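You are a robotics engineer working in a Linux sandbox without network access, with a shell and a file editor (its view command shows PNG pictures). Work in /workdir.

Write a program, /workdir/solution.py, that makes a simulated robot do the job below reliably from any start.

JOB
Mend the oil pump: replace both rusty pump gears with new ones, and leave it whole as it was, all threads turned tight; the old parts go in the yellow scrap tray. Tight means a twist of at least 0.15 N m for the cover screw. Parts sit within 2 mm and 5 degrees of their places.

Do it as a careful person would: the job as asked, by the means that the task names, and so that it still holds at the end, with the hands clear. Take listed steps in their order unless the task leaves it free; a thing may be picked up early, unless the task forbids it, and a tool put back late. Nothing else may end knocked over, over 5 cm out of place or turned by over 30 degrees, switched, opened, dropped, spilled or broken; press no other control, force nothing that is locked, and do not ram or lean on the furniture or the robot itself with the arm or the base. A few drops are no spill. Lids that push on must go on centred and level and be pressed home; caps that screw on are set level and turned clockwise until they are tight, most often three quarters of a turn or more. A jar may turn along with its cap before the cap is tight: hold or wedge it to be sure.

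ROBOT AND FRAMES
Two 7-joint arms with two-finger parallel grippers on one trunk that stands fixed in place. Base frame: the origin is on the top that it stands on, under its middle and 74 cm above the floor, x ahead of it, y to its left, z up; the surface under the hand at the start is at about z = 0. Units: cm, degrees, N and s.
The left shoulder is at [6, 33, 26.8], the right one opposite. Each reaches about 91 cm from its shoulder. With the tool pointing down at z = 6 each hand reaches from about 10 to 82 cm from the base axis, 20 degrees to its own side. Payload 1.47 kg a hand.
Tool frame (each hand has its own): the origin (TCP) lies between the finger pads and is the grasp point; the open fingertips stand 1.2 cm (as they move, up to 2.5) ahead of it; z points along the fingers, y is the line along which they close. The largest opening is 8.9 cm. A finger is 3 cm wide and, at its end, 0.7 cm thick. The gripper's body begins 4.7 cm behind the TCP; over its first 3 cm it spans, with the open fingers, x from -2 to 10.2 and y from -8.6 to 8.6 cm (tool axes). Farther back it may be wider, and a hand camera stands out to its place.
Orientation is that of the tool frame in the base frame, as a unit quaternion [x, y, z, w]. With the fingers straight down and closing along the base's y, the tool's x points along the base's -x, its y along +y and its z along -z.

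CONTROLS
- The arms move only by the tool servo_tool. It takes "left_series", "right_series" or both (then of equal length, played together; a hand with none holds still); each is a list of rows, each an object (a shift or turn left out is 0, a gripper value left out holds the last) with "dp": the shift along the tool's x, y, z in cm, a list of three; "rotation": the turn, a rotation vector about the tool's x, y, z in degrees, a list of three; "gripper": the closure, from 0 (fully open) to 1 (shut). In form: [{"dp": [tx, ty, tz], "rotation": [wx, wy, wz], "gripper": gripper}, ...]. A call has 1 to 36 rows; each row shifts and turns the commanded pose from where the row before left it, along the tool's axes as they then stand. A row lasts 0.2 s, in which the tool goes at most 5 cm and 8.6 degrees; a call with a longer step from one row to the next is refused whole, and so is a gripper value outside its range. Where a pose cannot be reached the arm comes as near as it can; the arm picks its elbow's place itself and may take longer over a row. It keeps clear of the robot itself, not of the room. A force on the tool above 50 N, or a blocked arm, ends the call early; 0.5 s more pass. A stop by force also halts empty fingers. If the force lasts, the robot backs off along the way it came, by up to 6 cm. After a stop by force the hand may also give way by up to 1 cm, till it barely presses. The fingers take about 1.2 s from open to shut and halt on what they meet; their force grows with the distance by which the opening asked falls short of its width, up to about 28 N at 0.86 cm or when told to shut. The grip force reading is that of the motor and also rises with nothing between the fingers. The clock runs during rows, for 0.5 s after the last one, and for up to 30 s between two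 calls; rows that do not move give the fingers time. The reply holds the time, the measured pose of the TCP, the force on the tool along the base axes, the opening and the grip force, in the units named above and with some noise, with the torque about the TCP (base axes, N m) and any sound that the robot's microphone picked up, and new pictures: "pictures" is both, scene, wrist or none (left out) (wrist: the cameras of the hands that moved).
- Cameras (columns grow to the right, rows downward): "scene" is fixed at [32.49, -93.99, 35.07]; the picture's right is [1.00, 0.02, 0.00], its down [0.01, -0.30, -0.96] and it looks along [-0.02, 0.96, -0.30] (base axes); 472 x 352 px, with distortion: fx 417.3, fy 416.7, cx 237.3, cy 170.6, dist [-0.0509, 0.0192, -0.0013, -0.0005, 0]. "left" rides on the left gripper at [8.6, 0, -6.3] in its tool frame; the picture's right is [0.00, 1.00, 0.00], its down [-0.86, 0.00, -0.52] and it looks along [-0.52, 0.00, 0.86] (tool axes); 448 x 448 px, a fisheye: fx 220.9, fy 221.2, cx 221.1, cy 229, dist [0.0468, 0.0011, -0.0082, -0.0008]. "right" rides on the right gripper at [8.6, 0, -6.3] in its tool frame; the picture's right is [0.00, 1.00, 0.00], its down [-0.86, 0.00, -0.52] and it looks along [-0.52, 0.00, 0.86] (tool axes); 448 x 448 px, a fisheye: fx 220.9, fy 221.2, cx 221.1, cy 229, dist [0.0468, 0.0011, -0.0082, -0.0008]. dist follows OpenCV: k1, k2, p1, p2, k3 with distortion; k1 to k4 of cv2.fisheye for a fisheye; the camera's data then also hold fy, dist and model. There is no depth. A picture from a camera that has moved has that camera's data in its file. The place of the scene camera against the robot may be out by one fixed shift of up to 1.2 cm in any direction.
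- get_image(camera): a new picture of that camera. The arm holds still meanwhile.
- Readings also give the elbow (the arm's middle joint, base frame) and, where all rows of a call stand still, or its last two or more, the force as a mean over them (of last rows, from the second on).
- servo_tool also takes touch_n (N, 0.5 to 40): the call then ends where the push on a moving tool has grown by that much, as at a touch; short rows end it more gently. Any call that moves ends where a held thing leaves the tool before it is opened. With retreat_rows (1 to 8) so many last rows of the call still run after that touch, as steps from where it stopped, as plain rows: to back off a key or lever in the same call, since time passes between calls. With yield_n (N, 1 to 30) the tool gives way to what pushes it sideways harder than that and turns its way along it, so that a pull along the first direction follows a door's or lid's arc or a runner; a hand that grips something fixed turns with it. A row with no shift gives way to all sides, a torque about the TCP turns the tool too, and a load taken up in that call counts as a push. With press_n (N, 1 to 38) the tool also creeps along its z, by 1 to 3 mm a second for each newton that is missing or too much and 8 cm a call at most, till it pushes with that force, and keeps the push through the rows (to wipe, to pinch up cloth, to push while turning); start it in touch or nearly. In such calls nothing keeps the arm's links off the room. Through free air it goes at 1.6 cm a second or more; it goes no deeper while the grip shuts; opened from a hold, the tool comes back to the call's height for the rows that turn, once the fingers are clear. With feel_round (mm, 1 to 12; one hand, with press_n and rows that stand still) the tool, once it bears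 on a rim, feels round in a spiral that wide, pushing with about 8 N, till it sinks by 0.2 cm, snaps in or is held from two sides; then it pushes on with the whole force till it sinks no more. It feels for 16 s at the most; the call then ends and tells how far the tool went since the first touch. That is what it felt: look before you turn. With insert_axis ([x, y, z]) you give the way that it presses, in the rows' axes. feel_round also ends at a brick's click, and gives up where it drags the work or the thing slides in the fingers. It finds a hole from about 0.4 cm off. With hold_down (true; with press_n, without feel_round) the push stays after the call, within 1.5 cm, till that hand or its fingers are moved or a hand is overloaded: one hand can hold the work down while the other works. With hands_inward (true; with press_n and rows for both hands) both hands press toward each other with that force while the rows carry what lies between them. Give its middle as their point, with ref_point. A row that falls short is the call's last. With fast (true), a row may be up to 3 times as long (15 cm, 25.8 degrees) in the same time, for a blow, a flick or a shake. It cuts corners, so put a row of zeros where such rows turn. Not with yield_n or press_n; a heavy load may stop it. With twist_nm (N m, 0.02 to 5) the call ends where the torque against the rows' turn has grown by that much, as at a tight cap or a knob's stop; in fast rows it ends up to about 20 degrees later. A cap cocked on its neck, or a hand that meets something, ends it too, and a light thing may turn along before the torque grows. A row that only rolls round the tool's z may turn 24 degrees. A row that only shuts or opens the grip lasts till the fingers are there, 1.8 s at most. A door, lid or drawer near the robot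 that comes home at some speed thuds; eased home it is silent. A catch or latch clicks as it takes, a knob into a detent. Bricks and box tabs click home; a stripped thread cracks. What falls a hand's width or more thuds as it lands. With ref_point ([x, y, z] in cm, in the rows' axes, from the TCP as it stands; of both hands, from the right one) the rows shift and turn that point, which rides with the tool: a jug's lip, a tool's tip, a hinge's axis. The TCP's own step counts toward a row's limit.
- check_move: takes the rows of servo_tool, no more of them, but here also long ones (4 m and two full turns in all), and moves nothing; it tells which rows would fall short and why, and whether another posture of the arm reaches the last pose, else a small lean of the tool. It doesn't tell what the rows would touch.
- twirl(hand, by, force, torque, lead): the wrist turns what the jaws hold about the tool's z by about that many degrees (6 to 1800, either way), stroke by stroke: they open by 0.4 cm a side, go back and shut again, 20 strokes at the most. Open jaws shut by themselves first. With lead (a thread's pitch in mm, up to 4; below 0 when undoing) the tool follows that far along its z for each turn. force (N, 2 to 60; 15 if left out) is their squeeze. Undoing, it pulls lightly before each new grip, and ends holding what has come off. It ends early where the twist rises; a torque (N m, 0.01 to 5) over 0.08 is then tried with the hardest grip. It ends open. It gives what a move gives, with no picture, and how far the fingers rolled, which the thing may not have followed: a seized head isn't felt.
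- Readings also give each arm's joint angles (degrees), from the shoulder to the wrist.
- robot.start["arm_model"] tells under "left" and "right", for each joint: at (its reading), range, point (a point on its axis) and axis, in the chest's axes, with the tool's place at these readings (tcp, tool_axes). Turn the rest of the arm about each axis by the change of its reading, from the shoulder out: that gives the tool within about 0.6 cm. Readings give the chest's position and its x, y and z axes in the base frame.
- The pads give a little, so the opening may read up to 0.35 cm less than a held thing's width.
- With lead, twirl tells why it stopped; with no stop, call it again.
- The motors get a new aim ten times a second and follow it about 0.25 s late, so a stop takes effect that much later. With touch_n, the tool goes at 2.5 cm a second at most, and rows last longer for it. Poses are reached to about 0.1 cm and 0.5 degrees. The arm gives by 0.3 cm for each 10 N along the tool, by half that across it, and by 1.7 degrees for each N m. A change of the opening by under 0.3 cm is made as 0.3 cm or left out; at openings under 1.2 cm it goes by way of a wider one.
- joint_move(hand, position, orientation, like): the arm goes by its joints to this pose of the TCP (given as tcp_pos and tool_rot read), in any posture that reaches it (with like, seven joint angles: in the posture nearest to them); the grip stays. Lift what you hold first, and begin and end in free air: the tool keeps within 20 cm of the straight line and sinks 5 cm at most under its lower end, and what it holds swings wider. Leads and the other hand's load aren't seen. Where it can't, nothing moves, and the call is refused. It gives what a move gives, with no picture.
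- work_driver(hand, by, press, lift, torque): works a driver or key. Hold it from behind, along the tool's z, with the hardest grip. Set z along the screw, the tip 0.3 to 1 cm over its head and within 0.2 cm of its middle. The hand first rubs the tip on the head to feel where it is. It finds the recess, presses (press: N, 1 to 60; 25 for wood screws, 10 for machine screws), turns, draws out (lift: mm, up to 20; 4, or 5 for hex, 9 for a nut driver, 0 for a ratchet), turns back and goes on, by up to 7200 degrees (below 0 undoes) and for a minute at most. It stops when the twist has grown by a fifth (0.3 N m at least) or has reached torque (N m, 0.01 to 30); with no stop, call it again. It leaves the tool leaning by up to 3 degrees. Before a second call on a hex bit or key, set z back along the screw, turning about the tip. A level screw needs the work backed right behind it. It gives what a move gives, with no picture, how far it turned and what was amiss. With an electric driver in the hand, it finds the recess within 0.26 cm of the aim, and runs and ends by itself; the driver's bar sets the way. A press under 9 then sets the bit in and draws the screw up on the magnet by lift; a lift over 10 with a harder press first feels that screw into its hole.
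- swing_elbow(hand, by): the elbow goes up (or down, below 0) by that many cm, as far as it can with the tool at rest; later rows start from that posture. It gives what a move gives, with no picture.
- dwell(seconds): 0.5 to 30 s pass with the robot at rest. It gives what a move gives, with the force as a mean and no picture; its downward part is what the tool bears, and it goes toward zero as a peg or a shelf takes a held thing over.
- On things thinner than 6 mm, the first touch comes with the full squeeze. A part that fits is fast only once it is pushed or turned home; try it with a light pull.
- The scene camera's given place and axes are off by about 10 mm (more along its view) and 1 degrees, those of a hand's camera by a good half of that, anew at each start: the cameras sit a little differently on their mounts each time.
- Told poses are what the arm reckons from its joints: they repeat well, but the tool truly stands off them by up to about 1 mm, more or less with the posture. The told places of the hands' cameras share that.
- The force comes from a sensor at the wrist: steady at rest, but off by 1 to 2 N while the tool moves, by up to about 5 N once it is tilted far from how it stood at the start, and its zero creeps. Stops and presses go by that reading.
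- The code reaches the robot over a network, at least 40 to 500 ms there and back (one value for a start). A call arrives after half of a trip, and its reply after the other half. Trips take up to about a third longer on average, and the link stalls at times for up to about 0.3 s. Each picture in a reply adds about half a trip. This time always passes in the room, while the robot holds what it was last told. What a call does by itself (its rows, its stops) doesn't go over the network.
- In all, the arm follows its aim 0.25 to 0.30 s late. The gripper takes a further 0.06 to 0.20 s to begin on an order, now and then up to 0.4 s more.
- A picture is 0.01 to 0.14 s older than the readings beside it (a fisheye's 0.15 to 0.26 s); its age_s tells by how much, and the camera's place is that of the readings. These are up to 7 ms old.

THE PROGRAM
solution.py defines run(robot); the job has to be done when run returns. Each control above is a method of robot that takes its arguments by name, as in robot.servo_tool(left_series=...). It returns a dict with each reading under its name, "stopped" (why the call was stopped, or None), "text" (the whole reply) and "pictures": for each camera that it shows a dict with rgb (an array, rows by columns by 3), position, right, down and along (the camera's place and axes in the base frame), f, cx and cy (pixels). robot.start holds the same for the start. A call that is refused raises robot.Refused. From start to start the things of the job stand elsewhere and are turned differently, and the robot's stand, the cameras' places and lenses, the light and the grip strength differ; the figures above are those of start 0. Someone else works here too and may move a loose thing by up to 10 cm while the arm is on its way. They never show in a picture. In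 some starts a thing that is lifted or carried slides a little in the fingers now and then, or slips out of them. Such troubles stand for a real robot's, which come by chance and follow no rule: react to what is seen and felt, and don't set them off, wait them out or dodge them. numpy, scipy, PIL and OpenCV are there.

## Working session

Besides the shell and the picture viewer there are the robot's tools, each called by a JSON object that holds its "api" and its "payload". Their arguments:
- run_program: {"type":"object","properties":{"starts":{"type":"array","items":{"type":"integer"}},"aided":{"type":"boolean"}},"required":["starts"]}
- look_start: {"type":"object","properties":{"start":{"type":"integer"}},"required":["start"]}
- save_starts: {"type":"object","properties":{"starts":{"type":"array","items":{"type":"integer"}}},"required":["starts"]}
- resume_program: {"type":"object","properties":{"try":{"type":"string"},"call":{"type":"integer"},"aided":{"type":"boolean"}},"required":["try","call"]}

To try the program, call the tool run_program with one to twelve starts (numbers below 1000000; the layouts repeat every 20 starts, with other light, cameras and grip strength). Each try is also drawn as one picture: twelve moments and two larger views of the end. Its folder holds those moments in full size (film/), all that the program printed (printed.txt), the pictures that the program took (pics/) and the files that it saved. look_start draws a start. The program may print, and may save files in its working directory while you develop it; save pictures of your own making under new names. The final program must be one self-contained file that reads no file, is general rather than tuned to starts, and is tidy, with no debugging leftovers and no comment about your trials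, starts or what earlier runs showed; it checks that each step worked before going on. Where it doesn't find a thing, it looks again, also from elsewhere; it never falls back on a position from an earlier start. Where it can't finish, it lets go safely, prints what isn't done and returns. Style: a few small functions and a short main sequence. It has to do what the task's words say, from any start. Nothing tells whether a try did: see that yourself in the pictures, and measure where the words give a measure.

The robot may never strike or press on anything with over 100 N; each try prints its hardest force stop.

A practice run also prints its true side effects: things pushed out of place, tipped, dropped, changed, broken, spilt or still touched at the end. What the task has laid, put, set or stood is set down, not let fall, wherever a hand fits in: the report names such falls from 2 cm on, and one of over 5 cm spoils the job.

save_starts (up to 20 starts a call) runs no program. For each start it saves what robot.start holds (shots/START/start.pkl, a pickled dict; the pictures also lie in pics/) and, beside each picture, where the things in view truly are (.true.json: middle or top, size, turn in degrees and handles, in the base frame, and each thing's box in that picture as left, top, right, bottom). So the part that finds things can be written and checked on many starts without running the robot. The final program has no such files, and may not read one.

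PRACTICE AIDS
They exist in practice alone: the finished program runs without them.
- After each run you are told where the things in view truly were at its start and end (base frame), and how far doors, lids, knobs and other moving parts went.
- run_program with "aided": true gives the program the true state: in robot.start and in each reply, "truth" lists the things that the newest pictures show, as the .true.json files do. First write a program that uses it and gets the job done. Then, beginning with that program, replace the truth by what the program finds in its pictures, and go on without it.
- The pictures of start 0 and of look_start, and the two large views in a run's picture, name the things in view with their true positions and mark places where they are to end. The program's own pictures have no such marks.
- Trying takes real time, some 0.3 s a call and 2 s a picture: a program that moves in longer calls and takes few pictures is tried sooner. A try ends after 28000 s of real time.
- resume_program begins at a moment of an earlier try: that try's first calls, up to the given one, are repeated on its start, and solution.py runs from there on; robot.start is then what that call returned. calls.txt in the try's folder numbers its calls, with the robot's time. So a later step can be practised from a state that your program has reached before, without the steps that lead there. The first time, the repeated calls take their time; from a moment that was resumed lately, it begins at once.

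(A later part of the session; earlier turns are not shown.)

```bash
cd /workdir; cat dev/p1_base.py dev/p2_vision.py
```

```text
"""Mend the oil pump: swap its two rusty gears for new ones and screw the cover down again."""
from collections import namedtuple
from contextlib import suppress

import cv2
import numpy as np
from scipy import ndimage
from scipy.optimize import least_squares
from scipy.spatial.transform import Rotation

# The parts, in cm. Places on the pump are counted from its middle; its long side is its y.
BOLTS = [(5.5, 7.4), (5.5, -7.4), (-5.5, -7.4), (-5.5, 7.4)]
SCREWS = [(3.5, -3.1), (-3.5, 3.1)]
SHAFTS = [(0, 1.75), (0, -1.75)]
PLATE_TOP, BOLT_TOP, HOUSING_TOP, COVER_TOP, GEAR_TOP = .8, 1.25, 4.8, 5.7, 3.7
TRAY_FLOOR, TRAY_TOP, BOARD_TOP, KEY_TOP, LEAFLET_TOP, LEAFLET_SLOPE = .4, 3., 3.2, 11., 27., 2.75
COVER_THICK, RIDGE_HIGH, HANDLE_RADIUS = .9, 1.6, .9
HEAD_WIDTH, HEAD_HIGH, SCREW_REACH, PITCH = 1.3, .8, 1.8, .125     # the reach is from the head's middle to the tip
STUB, STUB_WIDTH, GEAR_THICK, GEAR_AREA, TOOTH = 1.5, 1.2, 2.2, 11., 36.
PHASES = (18., 0.)      # the turns at which the left and the right gear mesh
GEAR_MIDDLE = {0: 2.6, 46: 2.24, 90: 2.08}      # its height for each lean at which a gear comes to rest
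HEAD_MIDDLE = {77: .72, 180: .4}                # the same for a screw's head
HOVER = 14.5    # at this height of the TCP the empty hand clears everything on the bench
TIP = 2.45      # the nearly shut fingertips stand this far ahead of the TCP

Pose = namedtuple('Pose', 'xy turn score', defaults=[0., 1.])
Part = namedtuple('Part', 'xy z turn lean', defaults=[0])   # the middle of its top face; it leans towards its turn


class Trouble(Exception):
    """A step did not work out."""


class Miss(Trouble):
    """The fingers came down on something, or shut on nothing."""


class Lost(Exception):
    """A thing is nowhere on the bench."""


def wrap(angle, period=360.):
    return (angle + period / 2) % period - period / 2


def unit(angle):
    return np.stack([np.cos(np.radians(angle)), np.sin(np.radians(angle))], -1)


def bearing(v):
    return np.degrees(np.arctan2(v[1], v[0]))


def apart(a, b):
    return np.linalg.norm(np.subtract(a, b), axis=-1)


def raised(xy, z):
    xy = np.asarray(xy, float)
    return np.concatenate([xy, np.broadcast_to(z, xy.shape[:-1])[..., None]], -1)


def placed(points, pose):
    """Points of a thing's own frame in the base frame."""
    points = np.array(points, float)
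    points[..., :2] = pose.xy + points[..., :1] * unit(pose.turn) + points[..., 1:2] * unit(pose.turn + 90)
    return points


# ---------------------------------------------------------------- pictures

class View:
    """A hand camera's picture. `fix` corrects the camera's mount (shift, turn) and is shared by its views."""

    def __init__(self, picture, fix):
        self.picture, self.fix = picture, fix
        u, _, vt = np.linalg.svd(np.array([picture[k] for k in ('right', 'down', 'along')], float).T)
        self.told_axes = u @ vt
        tone = np.log(picture['rgb'] + np.float32(6))
        samples = tone[40:270:4, 70:380:4].reshape(-1, 3)
        table = np.median(samples, 0)
        for width in (.2, .12, .08):
            off = samples - table
            table = np.median(samples[np.ptp(off, axis=1) <= max(width, np.percentile(np.ptp(off, axis=1), 20))], 0)
        self.tone = tone - table    # log colour, zero on the bare table

    @property
    def origin(self):
        return self.picture['position'] + self.told_axes @ self.fix[:3]

    def project(self, points):
        pic = self.picture
        axes = self.told_axes @ Rotation.from_rotvec(self.fix[3:], degrees=True).as_matrix()
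        q = (points - self.origin) @ axes
        radius = np.hypot(q[..., 0], q[..., 1]) + 1e-9
        theta = np.arctan2(radius, q[..., 2])
        scale = theta * np.polyval([*pic['dist'][::-1], 1], theta ** 2) / radius
        return q[..., :2] * scale[..., None] * [pic['f'], pic['fy']] + [pic['cx'], pic['cy']]

    def cast(self, points, z):
        """Where the rays through these points meet the level z."""
        rays = points - self.origin
        return self.origin[:2] + rays[..., :2] * ((z - self.origin[2]) / rays[..., 2:])

    def sample(self, cue, points, last_row=280):
        """A colour cue at a grid of points, and which of them the picture shows clear of the fingers."""
        u, v = np.moveaxis(self.project(points), -1, 0).astype(np.float32)
        seen = (np.hypot(u - self.picture['cx'], v - self.picture['cy']) < 245) & (abs(u - 224) < 220)
        return cv2.remap(cue(*cv2.split(self.tone)), u, v, cv2.INTER_CUBIC), seen & (v > 3) & (v < last_row)


def steel(r, g, b):
    return np.clip(b, -.6, 1.)


def slate(r, g, b):
    return np.clip(b - r, 0, .5) * 2 * np.clip(1 - 2 * g, 0, 1)


def yellow(r, g, b):
    return np.clip((g - b - .3) * 3, 0, 1)


def red(r, g, b):
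    return np.clip((r - g - .15) * 3, 0, 1)


def wood(r, g, b):
    return np.clip((g - b - .03) * 12, 0, 1) * np.clip(g * 6, 0, 1) * (1 - yellow(r, g, b))


def rust(r, g, b):
    return np.clip((r - g - .04) * 14, 0, 1) * np.clip(-g * 5 - .5, 0, 1) * np.clip(3 - (r - g) * 6, 0, 1)


def ruddy(r, g, b):
    return np.clip(2 * r - g, -2, 0)


def grey(r, g, b):
    return np.clip((b - r - .08) * 12, 0, 1) * np.clip((g / 4 + r - b + .36) * 10, 0, 1)


def dark(r, g, b):
    return np.maximum(np.clip(-g, -.6, 1.), red(r, g, b) * 2 - 1)


def black(r, g, b):
    return np.clip(-2 * g - .6, 0, 1)


def streak(r, g, b):
    return cv2.GaussianBlur(np.clip(cv2.morphologyEx(g, cv2.MORPH_BLACKHAT, np.ones((15, 15))), 0, .4), (0, 0), 3)


def bare(r, g, b):
    return np.float32((abs(b - r) < .17) & (abs(g - r) < .13) & (g - b < .08) & (g > -.7) & (g < .45))


def grid(xy, half, step):
    ticks = np.arange(-round(half / step), round(half / step) + 1) * step
    return xy + np.stack(np.meshgrid(ticks, ticks), -1)


# ---------------------------------------------------------------- what things look like
# A model is a level to match on, a radius, a colour cue, and shaded flat faces in the order to paint them.

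Model = namedtuple('Model', 'level radius cue faces')


def disc(xy, radius, z):
    return raised(xy + radius * unit(np.arange(0, 360, 15)), z)


def slab(half_x, half_y, z):
    return raised([(half_x, half_y), (half_x, -half_y), (-half_x, -half_y), (-half_x, half_y)], z)


def teeth(z):
    flank = np.array([(1.35, -11), (1.75, -8), (2.15, -2), (2.15, 2), (1.75, 8), (1.35, 11)])
    return raised(np.concatenate([flank[:, :1] * unit(flank[:, 1] + TOOTH * k) for k in range(10)]), z)


def stadium(z):
    arc = 3.25 * unit(np.arange(0, 181, 15)) + SHAFTS[0]
    return raised(np.concatenate([arc, -arc]), z)


def gear_model(level, cue=steel):
    return Model(level, 2.4, cue, [(teeth(level), 1)])


def prism(outline, low, high):
    ring = np.roll(outline, -1, 0)
    return [np.concatenate([raised([a, b], low), raised([b, a], high)]) for a, b in zip(outline, ring)]


def toppled_model(lean, spin, cue=steel):
    """A gear on the table whose axis leans towards its x. Only flanks that face up mirror the light."""
    tip_over, level = Rotation.from_euler('zy', [spin, lean], degrees=True), GEAR_MIDDLE[lean]
    half, stub = GEAR_THICK / 2, disc((0, 0), STUB_WIDTH / 2, 0)[::2, :2]
    flank = .7 if lean == 90 else 0
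    pieces = []
    for outline, low, high, shades in [(stub, -half - STUB, -half, [.8]), (stub, half, half + STUB, [.8]),
                                       (teeth(0)[:, :2], -half, half, [flank, flank, 1, flank, flank, 0])]:
        sides = prism(outline, low, high) + [raised(outline[::-1], low), raised(outline, high)]
        sides = [tip_over.apply(side) + (0, 0, level) for side in sides]
        pieces.append((sides, [*np.resize(shades, len(outline)), .7, .7], np.array([side.mean(0) for side in sides]),
                       np.array([np.cross(side, np.roll(side, -1, 0)).sum(0) for side in sides])))

    def faces(view, pose):
        eye = placed(view.origin - [*pose.xy, 0], Pose(0, -pose.turn))
        for sides, shades, middles, normals in sorted(pieces, key=lambda piece: -apart(piece[2].mean(0), eye)):
            facing = np.sum((eye - middles) * normals, 1) > 0
            order = np.r_[np.argsort(-apart(middles[:-2], eye)), -2, -1]
            yield from ((sides[i], shades[i]) for i in order if facing[i])

    return Model(level, 3.4, cue, faces)


def cover_model(top, lean):
    """Face up, or face down with the shafts' bores showing."""
    ears = np.array(SCREWS) * (-1 if lean else 1, 1)
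    holes = [disc(xy, .5, top) for xy in ears] + [disc(xy, .65, top) for xy in SHAFTS if lean]
    return Model(top, 6.4, grey, [(stadium(top), 1), *((disc(xy, 1.05, top), 1) for xy in ears), *((h, 0) for h in holes)])


def screw_model(floor, lean):
    """A loose screw, placed by the middle of its head, which lies towards its x or stands on the floor."""
    level = floor + HEAD_MIDDLE[lean]
    head, shank = (disc((0, 0), radius, 0)[::2, :2] for radius in (HEAD_WIDTH / 2, .38))
    faces = prism(head, -HEAD_HIGH / 2, HEAD_HIGH / 2) + prism(shank, -SCREW_REACH, 0) + [raised(head, HEAD_HIGH / 2)]
    tip_over = Rotation.from_euler('y', lean, degrees=True)
    return Model(level, 2.3, black, [(tip_over.apply(face) + (0, 0, level), 1) for face in faces])


def handle(low, high, middle=0.):
    outline = slab(.9, 3.75, 0)[:, :2] + (middle, 0)
    return [(face, 1) for face in [raised(outline, high), *prism(outline, low, high)]]


PLATE = Model(PLATE_TOP, 12.5, slate, [(slab(6.5, 8.4, PLATE_TOP), 1), (stadium(5), .3)])
BOLT = Model(BOLT_TOP, .85, steel, [(disc((0, 0), .5, BOLT_TOP), 1)])
TRAY = Model(TRAY_TOP, 12., yellow, [(slab(6.5, 8.5, TRAY_TOP), 1)])
BOARD = Model(BOARD_TOP, 10.5, wood, [(slab(6.5, 7., BOARD_TOP), 1)])
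HOLE = Model(BOARD_TOP, 1., dark, [(disc((0, 0), .4, BOARD_TOP), 1)])
KEY = Model(KEY_TOP, 5., red, handle(9.1, KEY_TOP))
LYING_KEY = Model(HANDLE_RADIUS, 7., dark, [(slab(5.2, .27, HANDLE_RADIUS), .8), *handle(.1, 1.7, -4.4)])


def locate(views, model, xy, reach, step, turns=(0.,), edge=None, allowed=True):
    """The pose within reach of xy at which the model fits the views best.

    The views are redrawn as maps of the model's level; `edge` keeps only detail finer than that."""
    def detail(image, seen):
        def blur(sigma):
            return cv2.GaussianBlur(image * seen, (0, 0), sigma) / (cv2.GaussianBlur(seen, (0, 0), sigma) + 1e-4)
        return (blur(.8) - blur((edge or model.radius) / step)) * seen

    n, m = round(model.radius / step), round(reach / step)
    scores, weight = np.zeros((len(turns), 2 * m + 1, 2 * m + 1)), 1e-6
    for view in views:
        image, seen = view.sample(model.cue, raised(grid(xy, (n + m) * step, step), model.level))
        seen = seen.astype(np.float32)
        image = detail(image, seen)
        round_window = np.float32(apart(grid(0, n, 1), 0) <= n)
        power = cv2.matchTemplate(image ** 2, round_window, cv2.TM_CCORR)
        share = cv2.matchTemplate(seen, round_window, cv2.TM_CCORR) / round_window.sum()
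        share = np.clip(share * 2 - 1, 0, 1)
        weight = weight + share
        for score, turn in zip(scores, turns):
            pattern = paint(view, model, Pose(np.array(xy), turn), n, step)
            pattern = detail(pattern, np.ones_like(pattern)) * round_window
            score += share * cv2.matchTemplate(image, pattern, cv2.TM_CCORR) / (
                np.sqrt(np.maximum(power, 0) + 1e-3 * round_window.sum()) * np.linalg.norm(pattern))
    scores *= allowed / np.maximum(weight, 1)
    best = np.unravel_index(scores.argmax(), scores.shape)
    t, row, column = [i + summit(scores[best[:k] + (slice(None),) + best[k + 1:]], i) for k, i in enumerate(best)]
    return Pose(xy + (np.array([column, row]) - m) * step, np.interp(t, range(len(turns)), turns), scores[best])


def paint(view, model, pose, n, step):
    """The model as this view would show it on a map of 2n + 1 cells a side."""
    canvas = np.zeros((4 * (2 * n + 1),) * 2, np.float32)
    for corners, shade in model.faces(view, pose) if callable(model.faces) else model.faces:
        cells = (view.cast(placed(corners, pose), model.level) - pose.xy) / step + n
        cv2.fillPoly(canvas, [np.int32(np.round((cells * 4 + 1.5) * 16))], float(shade), shift=4)
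    return cv2.resize(canvas, (2 * n + 1,) * 2, interpolation=cv2.INTER_AREA)


def summit(values, i):
    """How far the true peak lies from the highest sample."""
    if not 0 < i < len(values) - 1:
        return 0.
    a, b, c = values[i - 1:i + 2]
    return (a - c) / (2 * (a - 2 * b + c) - 1e-12)


def carve(views, cue, cells, floor):
    """The largest lump above the floor that shows this colour from all sides: its middle and its long way."""
    voxels = np.stack([raised(cells, z) for z in np.arange(-2.6, 20 if cue is red else 11, .4)], 2)
    colour, seen = np.stack([view.sample(cue, voxels.reshape(len(cells), -1, 3)) for view in views], 1)
    missed = np.sum((1 - np.clip(colour, 0, 1)) * seen, 0) / np.maximum(seen.sum(0), 1)
    solid = (np.clip(1 - 2 * missed, 0, 1) * (seen.sum(0) > 2)).reshape(voxels.shape[:3])
    solid[voxels[..., 2] < floor[..., None] + .2] = 0
    density = ndimage.gaussian_filter(solid, 3.2, mode='constant').ravel()
    if density.max() < .08:
        return None
    points = voxels.reshape(-1, 3)
    weights = solid.ravel() * (apart(points, points[density.argmax()]) < (6 if cue is red else 3))
    middle = np.average(points, 0, weights)
    return Part(middle[:2], middle[2], bearing(np.linalg.eigh(np.cov(points[:, :2].T, aweights=weights))[1][:, 1]))


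def make_out_key(views, xy):
    """The middle of the key's handle. The shaft, a dark streak, leans from straight down towards the turn."""
    cells = grid(xy, 14, .4)
    key = carve(views, red, cells, np.full(cells.shape[:2], -9.))
    if not key:
        return None
    leans, skews = (a.ravel() for a in np.meshgrid(np.arange(-178.5, 180, 3), np.arange(-42, 43, 7)))
    down, out = unit(leans).T
    ways = raised(out[:, None] * unit(key.turn + 90 + skews), -down)
    shafts = raised(key.xy, key.z) + np.linspace(2, 9.5, 16)[:, None, None] * ways
    shown, seen = np.stack([view.sample(streak, shafts, 448) for view in views], 1)
    fits = np.sum(np.sqrt(shown.clip(0)) * seen, (0, 1)) / (seen.sum((0, 1)) + 5) - .03 * (skews != 0)
    best = np.argmax(fits * (shafts[-1, :, 2] > -1.5))
    return Part(key.xy, max(key.z + .3, HANDLE_RADIUS), key.turn + skews[best] + 90 * np.sign(leans[best]), abs(leans[best]))


def make_out_cover(views, xy):
    tops = COVER_THICK + np.array([0, 1.2, 2.5, HOUSING_TOP, HOUSING_TOP + STUB])
    fits = [(locate(views, cover_model(top), xy, 12, .3, HALF_CIRCLE, 1.2), top) for top in tops]
    rough, top = max(fits, key=lambda fit: fit[0].score)
    pose = locate(views, cover_model(top), rough.xy, .6, .06, rough.turn + np.arange(-8, 9, 2), .6)
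    return Part(pose.xy, top, pose.turn) if rough.score > .45 else None


def spot_bolts(view, pump, reach):
    """The plate's bolts that the view shows: their numbers and pixels."""
    found = []
    for i, xy in enumerate(placed(BOLTS, pump)):
        over_rim = view.cast(raised(xy, BOLT_TOP), COVER_TOP)
        body = [(SHAFTS, 3.9), (SCREWS, 1.9)]
        if all(apart(placed(middles, pump), over_rim).min() > radius for middles, radius in body):
            bolt = locate([view], BOLT, xy, reach, .05)
            if bolt.score > .6:
                found.append((i, view.project(raised(bolt.xy, BOLT_TOP))))
    return found


def calibrate(views, pump):
    """Fit the camera's mount (kept in the views' fix) and the pump's pose to the bolts in several views."""
    fix = views[0].fix

    def misses(x):
        fix[:] = x[:6]
        bolts = raised(placed(BOLTS, Pose(x[6:8], x[8])), BOLT_TOP)
        return np.concatenate([view.project(bolts[i]) - pixel for view, i, pixel in marks] + [x[:6] * .1])

    for reach in (1.5, .8, .3):
        marks = [(view, *mark) for view in views for mark in spot_bolts(view, pump, reach)]
        x = least_squares(misses, [*fix, *pump.xy, pump.turn], loss='cauchy', f_scale=4 * reach).x
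        good = np.sum(apart(misses(x)[:-6].reshape(-1, 2), 0) < 1.5)
        pump = Pose(x[6:8], x[8], good)
    return pump
```

```bash
cd /workdir; cat dev/p3_hand.py dev/p4_bench.py
```

```text
# ---------------------------------------------------------------- moving
# A Goal's heading is the direction in which the camera stands out from the hand; its tilt lifts that side.

Goal = namedtuple('Goal', 'xy z heading tilt', defaults=[0.])
Load = namedtuple('Load', 'hold point turn')    # how a part is held; its place and turn against the tool


def tool_axes(heading, tilt):
    return Rotation.from_euler('ZXY', np.stack(np.broadcast_arrays(heading, 180, tilt), -1), degrees=True)


def aim(xy, z, point, heading, tilt=0.):
    """The goal that brings a point of the tool's frame to this place."""
    tcp = raised(xy, z) - tool_axes(heading, tilt).apply(point)
    return Goal(tcp[:2], tcp[2], heading, tilt)


def closure(opening):
    return float(np.clip(1 - opening / 8.87, 0, 1))


def hand_outline(goal, openings):
    """Points on the outside of the fingers, the gripper's body and its camera."""
    profile = [(TIP, 0), (TIP, .7), (1.5, 1), (.5, 1.2), (-1.5, 2.4), (-3, 3.8), (-4.7, 4.2), (-4.7, 2.5), (-4.7, 1)]
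    fingers = [(x, side * (opening / 2 + out), z - (max(opening - 1.8, 0) / 6.4) ** 2) for x in np.linspace(-1.5, 1.5, 5)
               for side in (-1, 1) for opening in np.ravel(openings) for z, out in profile]
    camera = [(x, y, -4.7) for x in np.linspace(-2, 10.2, 11) for y in (-2.2, -.7, .7, 2.2)]
    body = [p for z in np.arange(-7.7, -30, -3) for p in disc((0, 0), 5, z)[::2]]
    return tool_axes(goal.heading, goal.tilt).apply(fingers + camera + body) + raised(goal.xy, goal.z)


class Hand:
    def __init__(self, robot, side):
        model = robot.start['arm_model'][side]
        self.robot, self.side, self.readings = robot, side, dict(robot.start)
        self.base = np.array(model['point'][0][:2])
        self.wrist_sense = -np.sign(np.dot(model['axis'][6], model['tool_axes'][2]))
        self.fix = np.zeros(6)      # see View
        self.pump = None            # where this arm, with its own small errors, finds the pump
        self.load = None            # what it holds
        self.trail = None           # where the part that it went for was last
        self.parked = False
        self.track(afresh=True)

    def read(self, name):
        return np.array(self.readings[f'{self.side}_{name}'], float)

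    def track(self, afresh=False):
        """Follow the commanded pose, from which rows start: single readings scatter round it."""
        position, axes = self.read('tcp_pos'), Rotation.from_quat(self.read('tool_rot'))
        if afresh:
            self.position, self.axes, self.count = position, axes, 1
        else:
            self.count = min(self.count + 1, 8)
            self.position = self.position + (position - self.position) / self.count
            self.axes = self.axes * (self.axes.inv() * axes) ** (1 / self.count)

    @property
    def here(self):
        x, y, z = self.axes.as_matrix().T
        return Goal(self.position[:2], self.position[2], bearing(y) + 90, np.degrees(np.arctan2(x[2], -z[2])))

    def swing(self, goal, near=0.):
        """The heading against the direction from the arm's base, which is about what the last joint reads."""
        return near + wrap(goal.heading - bearing(goal.xy - self.base) - near)

    @property
    def wrist(self):
        return self.swing(self.here, self.wrist_sense * self.read('joint angles')[6])

    def slack(self, xy):
        """How far a place lies inside the arm's reach with the tool pointing down, and off the other arm."""
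        distance = apart(xy, self.base)
        return np.min([distance - 17.5, 70 - distance, apart(xy, self.base * [1, -1]) - 23], 0)

    def path(self, goals, step=4.6, turn=8.):
        """Poses along straight lines that bend round the arm's own base and never wind the wrist up."""
        poses, start, swing = [], self.here, self.wrist
        for goal in goals:
            line = np.linspace([*start.xy, start.z, swing, start.tilt],
                               [*goal.xy, goal.z, self.swing(goal), goal.tilt], 1000)
            offset = line[:, :2] - self.base
            distance = apart(offset, 0)
            line[:, :2] = self.base + offset * np.maximum(1, min(26, *distance[[0, -1]]) / distance)[:, None]
            line[:, 3] += bearing(offset.T)
            change = np.diff(line, axis=0)
            effort = np.r_[0, np.maximum(apart(change[:, :3], 0) / step, apart(change[:, 3:], 0) / turn).cumsum()]
            marks = np.linspace(0, effort[-1], int(np.ceil(effort[-1] - .01)) + 1)[1:]
            knots = np.transpose([np.interp(marks, effort, column) for column in line.T])
            poses += [(knot[:3], tool_axes(*knot[3:])) for knot in knots]
            start, swing = goal, self.swing(goal)
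        return poses

    def rows(self, poses):
        starts = [(self.position, self.axes)] + poses
        return [{'dp': axes.inv().apply(goal - position).tolist(),
                 'rotation': (axes.inv() * goal_axes).as_rotvec(degrees=True).tolist()}
                for (position, axes), (goal, goal_axes) in zip(starts, poses)]

    def servo(self, rows, **options):
        """Play rows and tell whether they were stopped."""
        self.readings = self.robot.servo_tool(**{f'{self.side}_series': rows}, **options)
        self.parked, stopped = False, bool(self.readings['stopped'])
        if stopped and 'touch_n' in options:
            self.position = raised(self.position[:2], self.read('tcp_pos')[2])
        elif stopped or 'press_n' in options:
            self.track(afresh=True)
        else:
            for row in rows:
                self.position = self.position + self.axes.apply(row.get('dp', [0, 0, 0]))
                self.axes = self.axes * Rotation.from_rotvec(row.get('rotation', [0, 0, 0]), degrees=True)
        if self.load:
            self.trail = self.position[:2]
        if apart(self.read('tcp_pos'), self.position) > .8:
            self.track(afresh=True)
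            raise Trouble('the arm fell short')
        if self.load and self.read('width') < .3:
            self.load = None
            raise Trouble('a part slipped out of the fingers')
        return stopped

    def route(self, goal, height):
        """Up, across at the given height or more, and down."""
        return [end._replace(z=max(end.z, height)) for end in (self.here, goal)] + [goal]

    def can_reach(self, goal):
        rows = self.rows(self.path(self.route(goal, HOVER)))
        if len(rows) > 36:
            rows = self.rows(self.path(self.route(goal, HOVER), 12, 24))
        return not rows or 'fall short' not in self.robot.check_move(**{f'{self.side}_series': rows})['text']

    def move(self, *goals, opening=None):
        poses = self.path(goals, 2. if self.load else 4.6) or [(self.position, self.axes)]
        for i in range(0, len(poses), 36):
            rows = self.rows(poses[i:i + 36])
            if opening is not None:
                rows[0]['gripper'] = closure(opening)
            if self.servo(rows):
                raise Trouble('the arm was stopped on its way')
        self.track()

    def travel(self, goal, height=HOVER, opening=None):
        self.move(*self.route(goal, height), opening=opening)

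    def rise(self, height=HOVER):
        if self.here.z < height:
            self.move(self.here._replace(z=height))

    def unfold(self):
        """The elbow wanders off to the side in time, till the joints run out; this brings it back on top."""
        if abs(self.read('joint angles')[2]) > 45 and not self.load:
            self.rise(25)
            out = np.clip(bearing(self.here.xy - self.base), -60, 60)
            self.readings = self.robot.joint_move(
                hand=self.side, position=[*(self.base + 34 * unit(out)), 36], orientation=list(tool_axes(out, 0).as_quat()),
                like=[-self.wrist_sense * out, -20, 0, 120, 0, 80, 0])
            self.track(afresh=True)

    def park(self):
        if not self.parked:
            self.unfold()
            side = np.sign(self.base[1]) * 80
            self.travel(Goal(self.base + 58 * unit(side), 40., side))
            self.parked = True

    def lower(self, z, slow=.5, beyond=.5):
        """Sink to a touch that is expected at about this height of the TCP; tell by how much it came higher."""
        top = self.here.z
        slow = min(z + slow, top)
        levels = np.r_[np.linspace(top, slow, min(6, int((top - slow) / 2) + 1) + 1)[1:],
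                       np.linspace(slow, z - beyond, min(30, int(abs(slow - z + beyond) / .125) + 1) + 1)[1:]]
        self.servo(self.rows([(raised(self.here.xy, level), self.axes) for level in levels]), touch_n=3)
        return self.here.z - z

    def pull(self):
        """Lift a little, and tell whether that went freely."""
        poses = [(self.position + [0, 0, up], self.axes) for up in (.1, .2, .4, .7, 1.2, 2, 2.8)]
        return not self.servo(self.rows(poses), touch_n=14)

    def feel(self):
        """Feel round for the hole that the load has missed, and push it in."""
        self.servo([{}, {}], press_n=6, feel_round=5, insert_axis=self.axes.inv().apply([0, 0, -1]).tolist())

    def grip(self, opening):
        if opening:
            self.load = None
        self.servo([{'gripper': closure(opening)}])
        return self.read('width')

    def let_go(self):
        self.grip(self.read('width') + 1.1)

    def roll(self, degrees, pitch=0.):
        """Rows that turn the hand clockwise, seen from above, and follow a thread."""
        n = int(abs(degrees) / 23.5) + 1
        return [{'rotation': [0, 0, degrees / n], 'dp': [0, 0, pitch * degrees / n / 360]}] * n

    def look(self):
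        self.readings = self.robot.dwell(seconds=.5)
        return View(self.robot.get_image(camera=self.side)['pictures'][self.side], self.fix)



# ---------------------------------------------------------------- the bench

CIRCLE = np.arange(0., 360, 15)
HALF_CIRCLE = np.arange(-90., 91, 10)
TEETH = np.arange(-3., 40, 3)
CELL = .5
CELLS = np.stack(np.meshgrid(np.arange(0, 60, CELL), np.arange(-62, 62, CELL)), -1)

# Solids are made of rounded blocks: middle, half size, radius of the rounding, height.
PUMP_BLOCKS = [(0, 0, 6.5, 8.4, 0, PLATE_TOP), (0, 0, 0, 1.75, 3.25, HOUSING_TOP),
               (3.5, 0, 1.5, 1.2, 0, 4.5), (-3.5, 0, 2, .6, 0, 4.), *((*xy, 0, 0, .5, BOLT_TOP) for xy in BOLTS),
               *((*xy, 0, 0, 1.05, HOUSING_TOP) for xy in SCREWS), *((*xy, 0, 0, .6, 6.3) for xy in SHAFTS)]
COVER_BLOCKS = [(0, 0, 0, 1.75, 3.25, 0), (0, 0, 0, 1.75, 1.05, 1.6), *((*xy, 0, 0, 1.05, 1.3) for xy in SCREWS)]
TRAY_BLOCK, BOARD_BLOCK = (0, 0, 6.5, 8.5, 0, TRAY_TOP), (0, 0, 6.5, 7, 0, BOARD_TOP)
KEY_BLOCK, GEAR_BLOCK, POST_BLOCK = (0, 0, .9, 3.8, 0, KEY_TOP), (0, 0, 0, 0, 2.7, 5.2), (0, 0, 0, 0, 6.5, 30)


def beside(xy, blocks):
    """How far places lie outside each of these placed blocks, seen from above."""
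    offset = xy[..., None, :] - blocks[:, :2]
    outside = abs(np.stack([np.sum(offset * unit(blocks[:, 6] + turn), -1) for turn in (0, 90)], -1)) - blocks[:, 2:4]
    return apart(np.maximum(outside, 0), 0) + np.minimum(outside.max(-1), 0) - blocks[:, 4]


class Bench:
    """What is known of the bench, and which hand goes where."""

    def __init__(self, robot):
        self.hands = [Hand(robot, 'right'), Hand(robot, 'left')]
        self.hand = self.carrier = self.hands[0]    # the hand at work, and the one that last went for a part
        self.free = np.zeros(CELLS.shape[:2], bool)
        self.pump = self.tray = self.board = None
        self.cover = self.key = None    # unknown while they are carried or lost
        self.home = None                # how the key stands in its board
        self.leaflet = []               # as placed blocks; they also fill the unseen far side
        self.spots = []                 # where small things stand, the likeliest new gear first
        self.stray = False              # whether a new gear has left its spot and is not yet accounted for

    def look(self):
        view = self.hand.look()
        is_bare, seen = view.sample(bare, raised(CELLS, 0), last_row=235)
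        seen &= apart(CELLS, view.origin[:2]) < .9 * view.origin[2]
        self.free[seen] = is_bare[seen] > .5
        return view

    def survey(self, x=26.):
        """Look the whole bench over, each hand its own side."""
        views = []
        for self.hand, other in (self.hands[::-1], self.hands):
            other.park()
            side = np.sign(self.hand.base[1])
            for y in (40, 22, 4):
                self.hand.travel(Goal(np.array([x, side * y]), 24., -90 * side), opening=9)
                views.append(self.look())
        self.take_stock(views)

    def take_stock(self, views):
        """Find the known things, then the leaflet and whatever small things stand about."""
        self.pump = self.pump or pick_out(views, PLATE)
        self.tray, self.board = pick_out(views, TRAY) or self.tray, pick_out(views, BOARD) or self.board
        self.key, self.leaflet, self.spots = pick_out(views, KEY) or self.key, [], []
        odd = np.full(CELLS.shape[:2], 2.)
        for view in views:
            plain, seen = view.sample(lambda *tone: bare(*tone) + red(*tone), raised(CELLS, 2.2))
            seen &= apart(CELLS, view.origin[:2]) < view.origin[2]
            odd[seen] = np.minimum(odd, ndimage.gaussian_filter(np.clip(1 - plain, 0, 1), .7))[seen]
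        odd[self.relief(CELLS, .6) > 0] = 0
        large = ndimage.distance_transform_edt(ndimage.distance_transform_edt(odd > .4, CELL) < 3.5, CELL) < 5
        ahead = np.maximum.accumulate(large & (odd > .4) & (CELLS[..., 0] > np.where(odd < 2, 35, 50)), 1)
        slope = raised(CELLS, np.minimum(ahead.cumsum(1) * CELL * LEAFLET_SLOPE, LEAFLET_TOP))[::5, ::5]
        self.leaflet = [(x + 9, y, 10, 1.25, 0, top, 0) for x, y, top in slope[ahead[::5, ::5]]]
        odd = ndimage.gaussian_filter(np.where(large | (odd > 1), 0, odd), 1.4 / CELL)
        spots = CELLS[(odd == ndimage.maximum_filter(odd, 13)) & (odd > .12)]
        self.spots = sorted(spots, key=lambda xy: -max(
            locate([view], gear_model(GEAR_TOP), xy, 2.5, .15, TEETH, .6).score for view in views))

    def blocks(self):
        """All that is known to stand on the bench, with each block's turn added."""
        things = [(self.pump, PUMP_BLOCKS), (self.tray, [TRAY_BLOCK]), (self.board, [BOARD_BLOCK]),
                  (self.key, [KEY_BLOCK]), *((Pose(xy), [GEAR_BLOCK]) for xy in self.spots),
                  *((Pose(xy), [POST_BLOCK]) for xy in (np.zeros(2), *(hand.base for hand in self.hands)))]
        if self.cover:
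            things.append((self.cover, np.add(COVER_BLOCKS, [0, 0, 0, 0, 0, self.cover.z])))
        return np.array([(*placed(block[:2], pose), *block[2:], pose.turn)
                         for pose, blocks in things if pose for block in blocks] + self.leaflet)

    def relief(self, xy, margin=0., blocks=None):
        """The height of the known things at a grid of places."""
        blocks = np.array(blocks) if blocks else self.blocks()
        return np.array([np.where(beside(row, blocks) < margin, blocks[:, 5], 0).max(-1) for row in xy])

    def clearance(self, goal, openings, blocks):
        points = hand_outline(goal, openings)
        blocks = blocks[beside(goal.xy, blocks) < 16 + abs(goal.tilt) / 4]
        above = points[:, 2:] - blocks[:, 5]
        return np.maximum(beside(points[:, :2], blocks), above).min(initial=9 if points[:, 2].min() > .1 else 0)

    def use(self, first, *others):
        """Bring in the hand that reaches all these places best, or at least the first."""
        def ease(hand):
            slack = min(3, *(hand.slack(xy) for xy in (first, *others)))
            return slack + 10 * min(0, hand.slack(first)) + .1 * (hand is self.hand)

        return self.call_in(max(self.hands, key=ease))

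    def other(self, hand):
        return self.hands[hand is self.hands[0]]

    def call_in(self, hand):
        self.other(hand).park()
        self.hand = hand
        if hand.pump is None:
            self.measure_pump()
        return hand

    def go_for(self, xy):
        """Note where the hand is about to take a part: a search for it would begin there."""
        self.carrier, self.hand.trail = self.hand, xy
        return self.hand

    def choose(self, goals, openings=2.2, room=-9., costs=0.):
        """The handiest of these goals that the hand reaches with at least this much room round it."""
        hand, blocks, options = self.hand, self.blocks(), []
        hand.unfold()
        for goal, cost in zip(goals, np.broadcast_to(costs, len(goals))):
            swing, slack = hand.swing(goal), hand.slack(goal.xy - 23 * unit(goal.tilt)[1] * unit(goal.heading))
            if abs(swing) < 168 and slack > -14 and (clearance := self.clearance(goal, openings, blocks)) > room:
                twist = abs(swing - hand.wrist) / 300 + max(0, abs(swing) - 130) / 30
                options.append((cost + twist - min(2.5, clearance) - min(4, slack) / 2, goal))
        for _, goal in sorted(options, key=lambda option: option[0])[:16]:
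            if hand.can_reach(goal):
                return goal
        raise Trouble('a place is out of reach')

    def choose_grip(self, goals, hold, costs=0.):
        """A grip with room for the fingers all the way in; the other hand is called in if this one has none."""
        openings = np.linspace(hold.width, hold.opening, 4)
        with suppress(Trouble):
            return self.choose(goals, openings, .05, costs)
        self.call_in(self.other(self.hand))
        return self.choose(goals, openings, .05, costs)

    def carry(self, goal):
        """Bring the load over the goal, no higher than it takes to clear the pump or the key."""
        hand = self.hand
        way = [position[:2] for position, _ in hand.path([goal])] + [goal.xy]
        past_key = self.key and apart(way, self.key.xy).min() < (12 if hand.load.hold is BY_RIDGE else 8)
        floor = KEY_TOP if past_key else COVER_TOP + 1.6 if self.cover and self.cover.z > 4 else HOUSING_TOP + STUB
        height = floor + 1.3 + hand.load.hold.below + hand.load.point[2]
        hand.travel(goal._replace(z=height), height)

    def look_at(self, xy, z=HOVER, headings=CIRCLE, lead=7.):
        """A view with the camera about over this place."""
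        goals = [Goal(xy - lead * unit(heading), z, heading) for heading in headings]
        self.hand.travel(self.choose(goals, self.hand.read('width'), .5))
        return self.look()

    def look_twice(self, xy, z=HOVER, lead=5.):
        """Views of a place from two sides."""
        first = self.look_at(xy, z, lead=lead)
        return [first, self.look_at(xy, z, self.hand.here.heading + np.arange(105, 256, 15), lead)]

    def look_round(self, xy, z=16.):
        """Slanting views of a place from all the sides that the hand gets to."""
        views = []
        for side in bearing(xy - self.hand.base) + np.arange(-150, 151, 60):
            with suppress(Trouble):
                views.append(self.look_at(xy + .7 * z * unit(side), z, side + np.arange(-90, 91, 30), 8.6))
        return views

    def measure_pump(self):
        """Calibrate the hand's camera on the pump's bolts, seen from several sides and heights."""
        hand, views = self.hand, []
        outward = bearing(self.pump.xy - hand.base)
        for swing, z, lead in ((-130, 22, 9), (-110, HOVER, 5), (-40, HOVER, 11), (0, HOVER, 4),
                               (50, 22, 6), (110, HOVER, 11), (130, HOVER, 5)):
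            headings = outward + swing + np.array([-15, 0, 15])
            options = [Goal(self.pump.xy - k * lead * unit(h), z, h) for h in headings for k in (1, .6, .2)]
            with suppress(Trouble):
                hand.travel(self.choose([goal for goal in options if hand.slack(goal.xy) > 0][:3]), opening=9)
                views.append(self.look())
        pump = views and calibrate(views, self.pump)
        if not pump or pump.score < 12:
            raise Trouble("the pump's bolts were not seen well")
        hand.pump = self.pump = pump

    def free_spot(self, room=12.):
        """A bare place near the pump that the hand reaches."""
        free = ndimage.binary_closing(self.free) & (self.relief(CELLS) == 0)
        space = ndimage.distance_transform_edt(np.pad(free, 1), CELL)[1:-1, 1:-1]
        merit = np.minimum(space, room) + np.minimum(self.hand.slack(CELLS), 6) - apart(CELLS, self.pump.xy) / 15
        return CELLS[np.unravel_index(merit.argmax(), merit.shape)]

    def clear_spot(self, room=12.):
        """A free spot that a fresh look has borne out."""
        for _ in range(4):
            xy = self.free_spot(room)
            self.look_at(xy, 20)
            if apart(xy, self.free_spot(room)) < 2.5:
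                break
        return self.free_spot(room)


def pick_out(views, model):
    """Find a large thing anywhere in these views."""
    finds = [(locate([view], model, view.origin[:2], 24, .5, HALF_CIRCLE), view) for view in views]
    rough, view = max(finds, key=lambda find: find[0].score)
    pose = locate([view], model, rough.xy, 4, .2, rough.turn + np.arange(-12, 13, 3))
    return pose if pose.score > .5 else None
```

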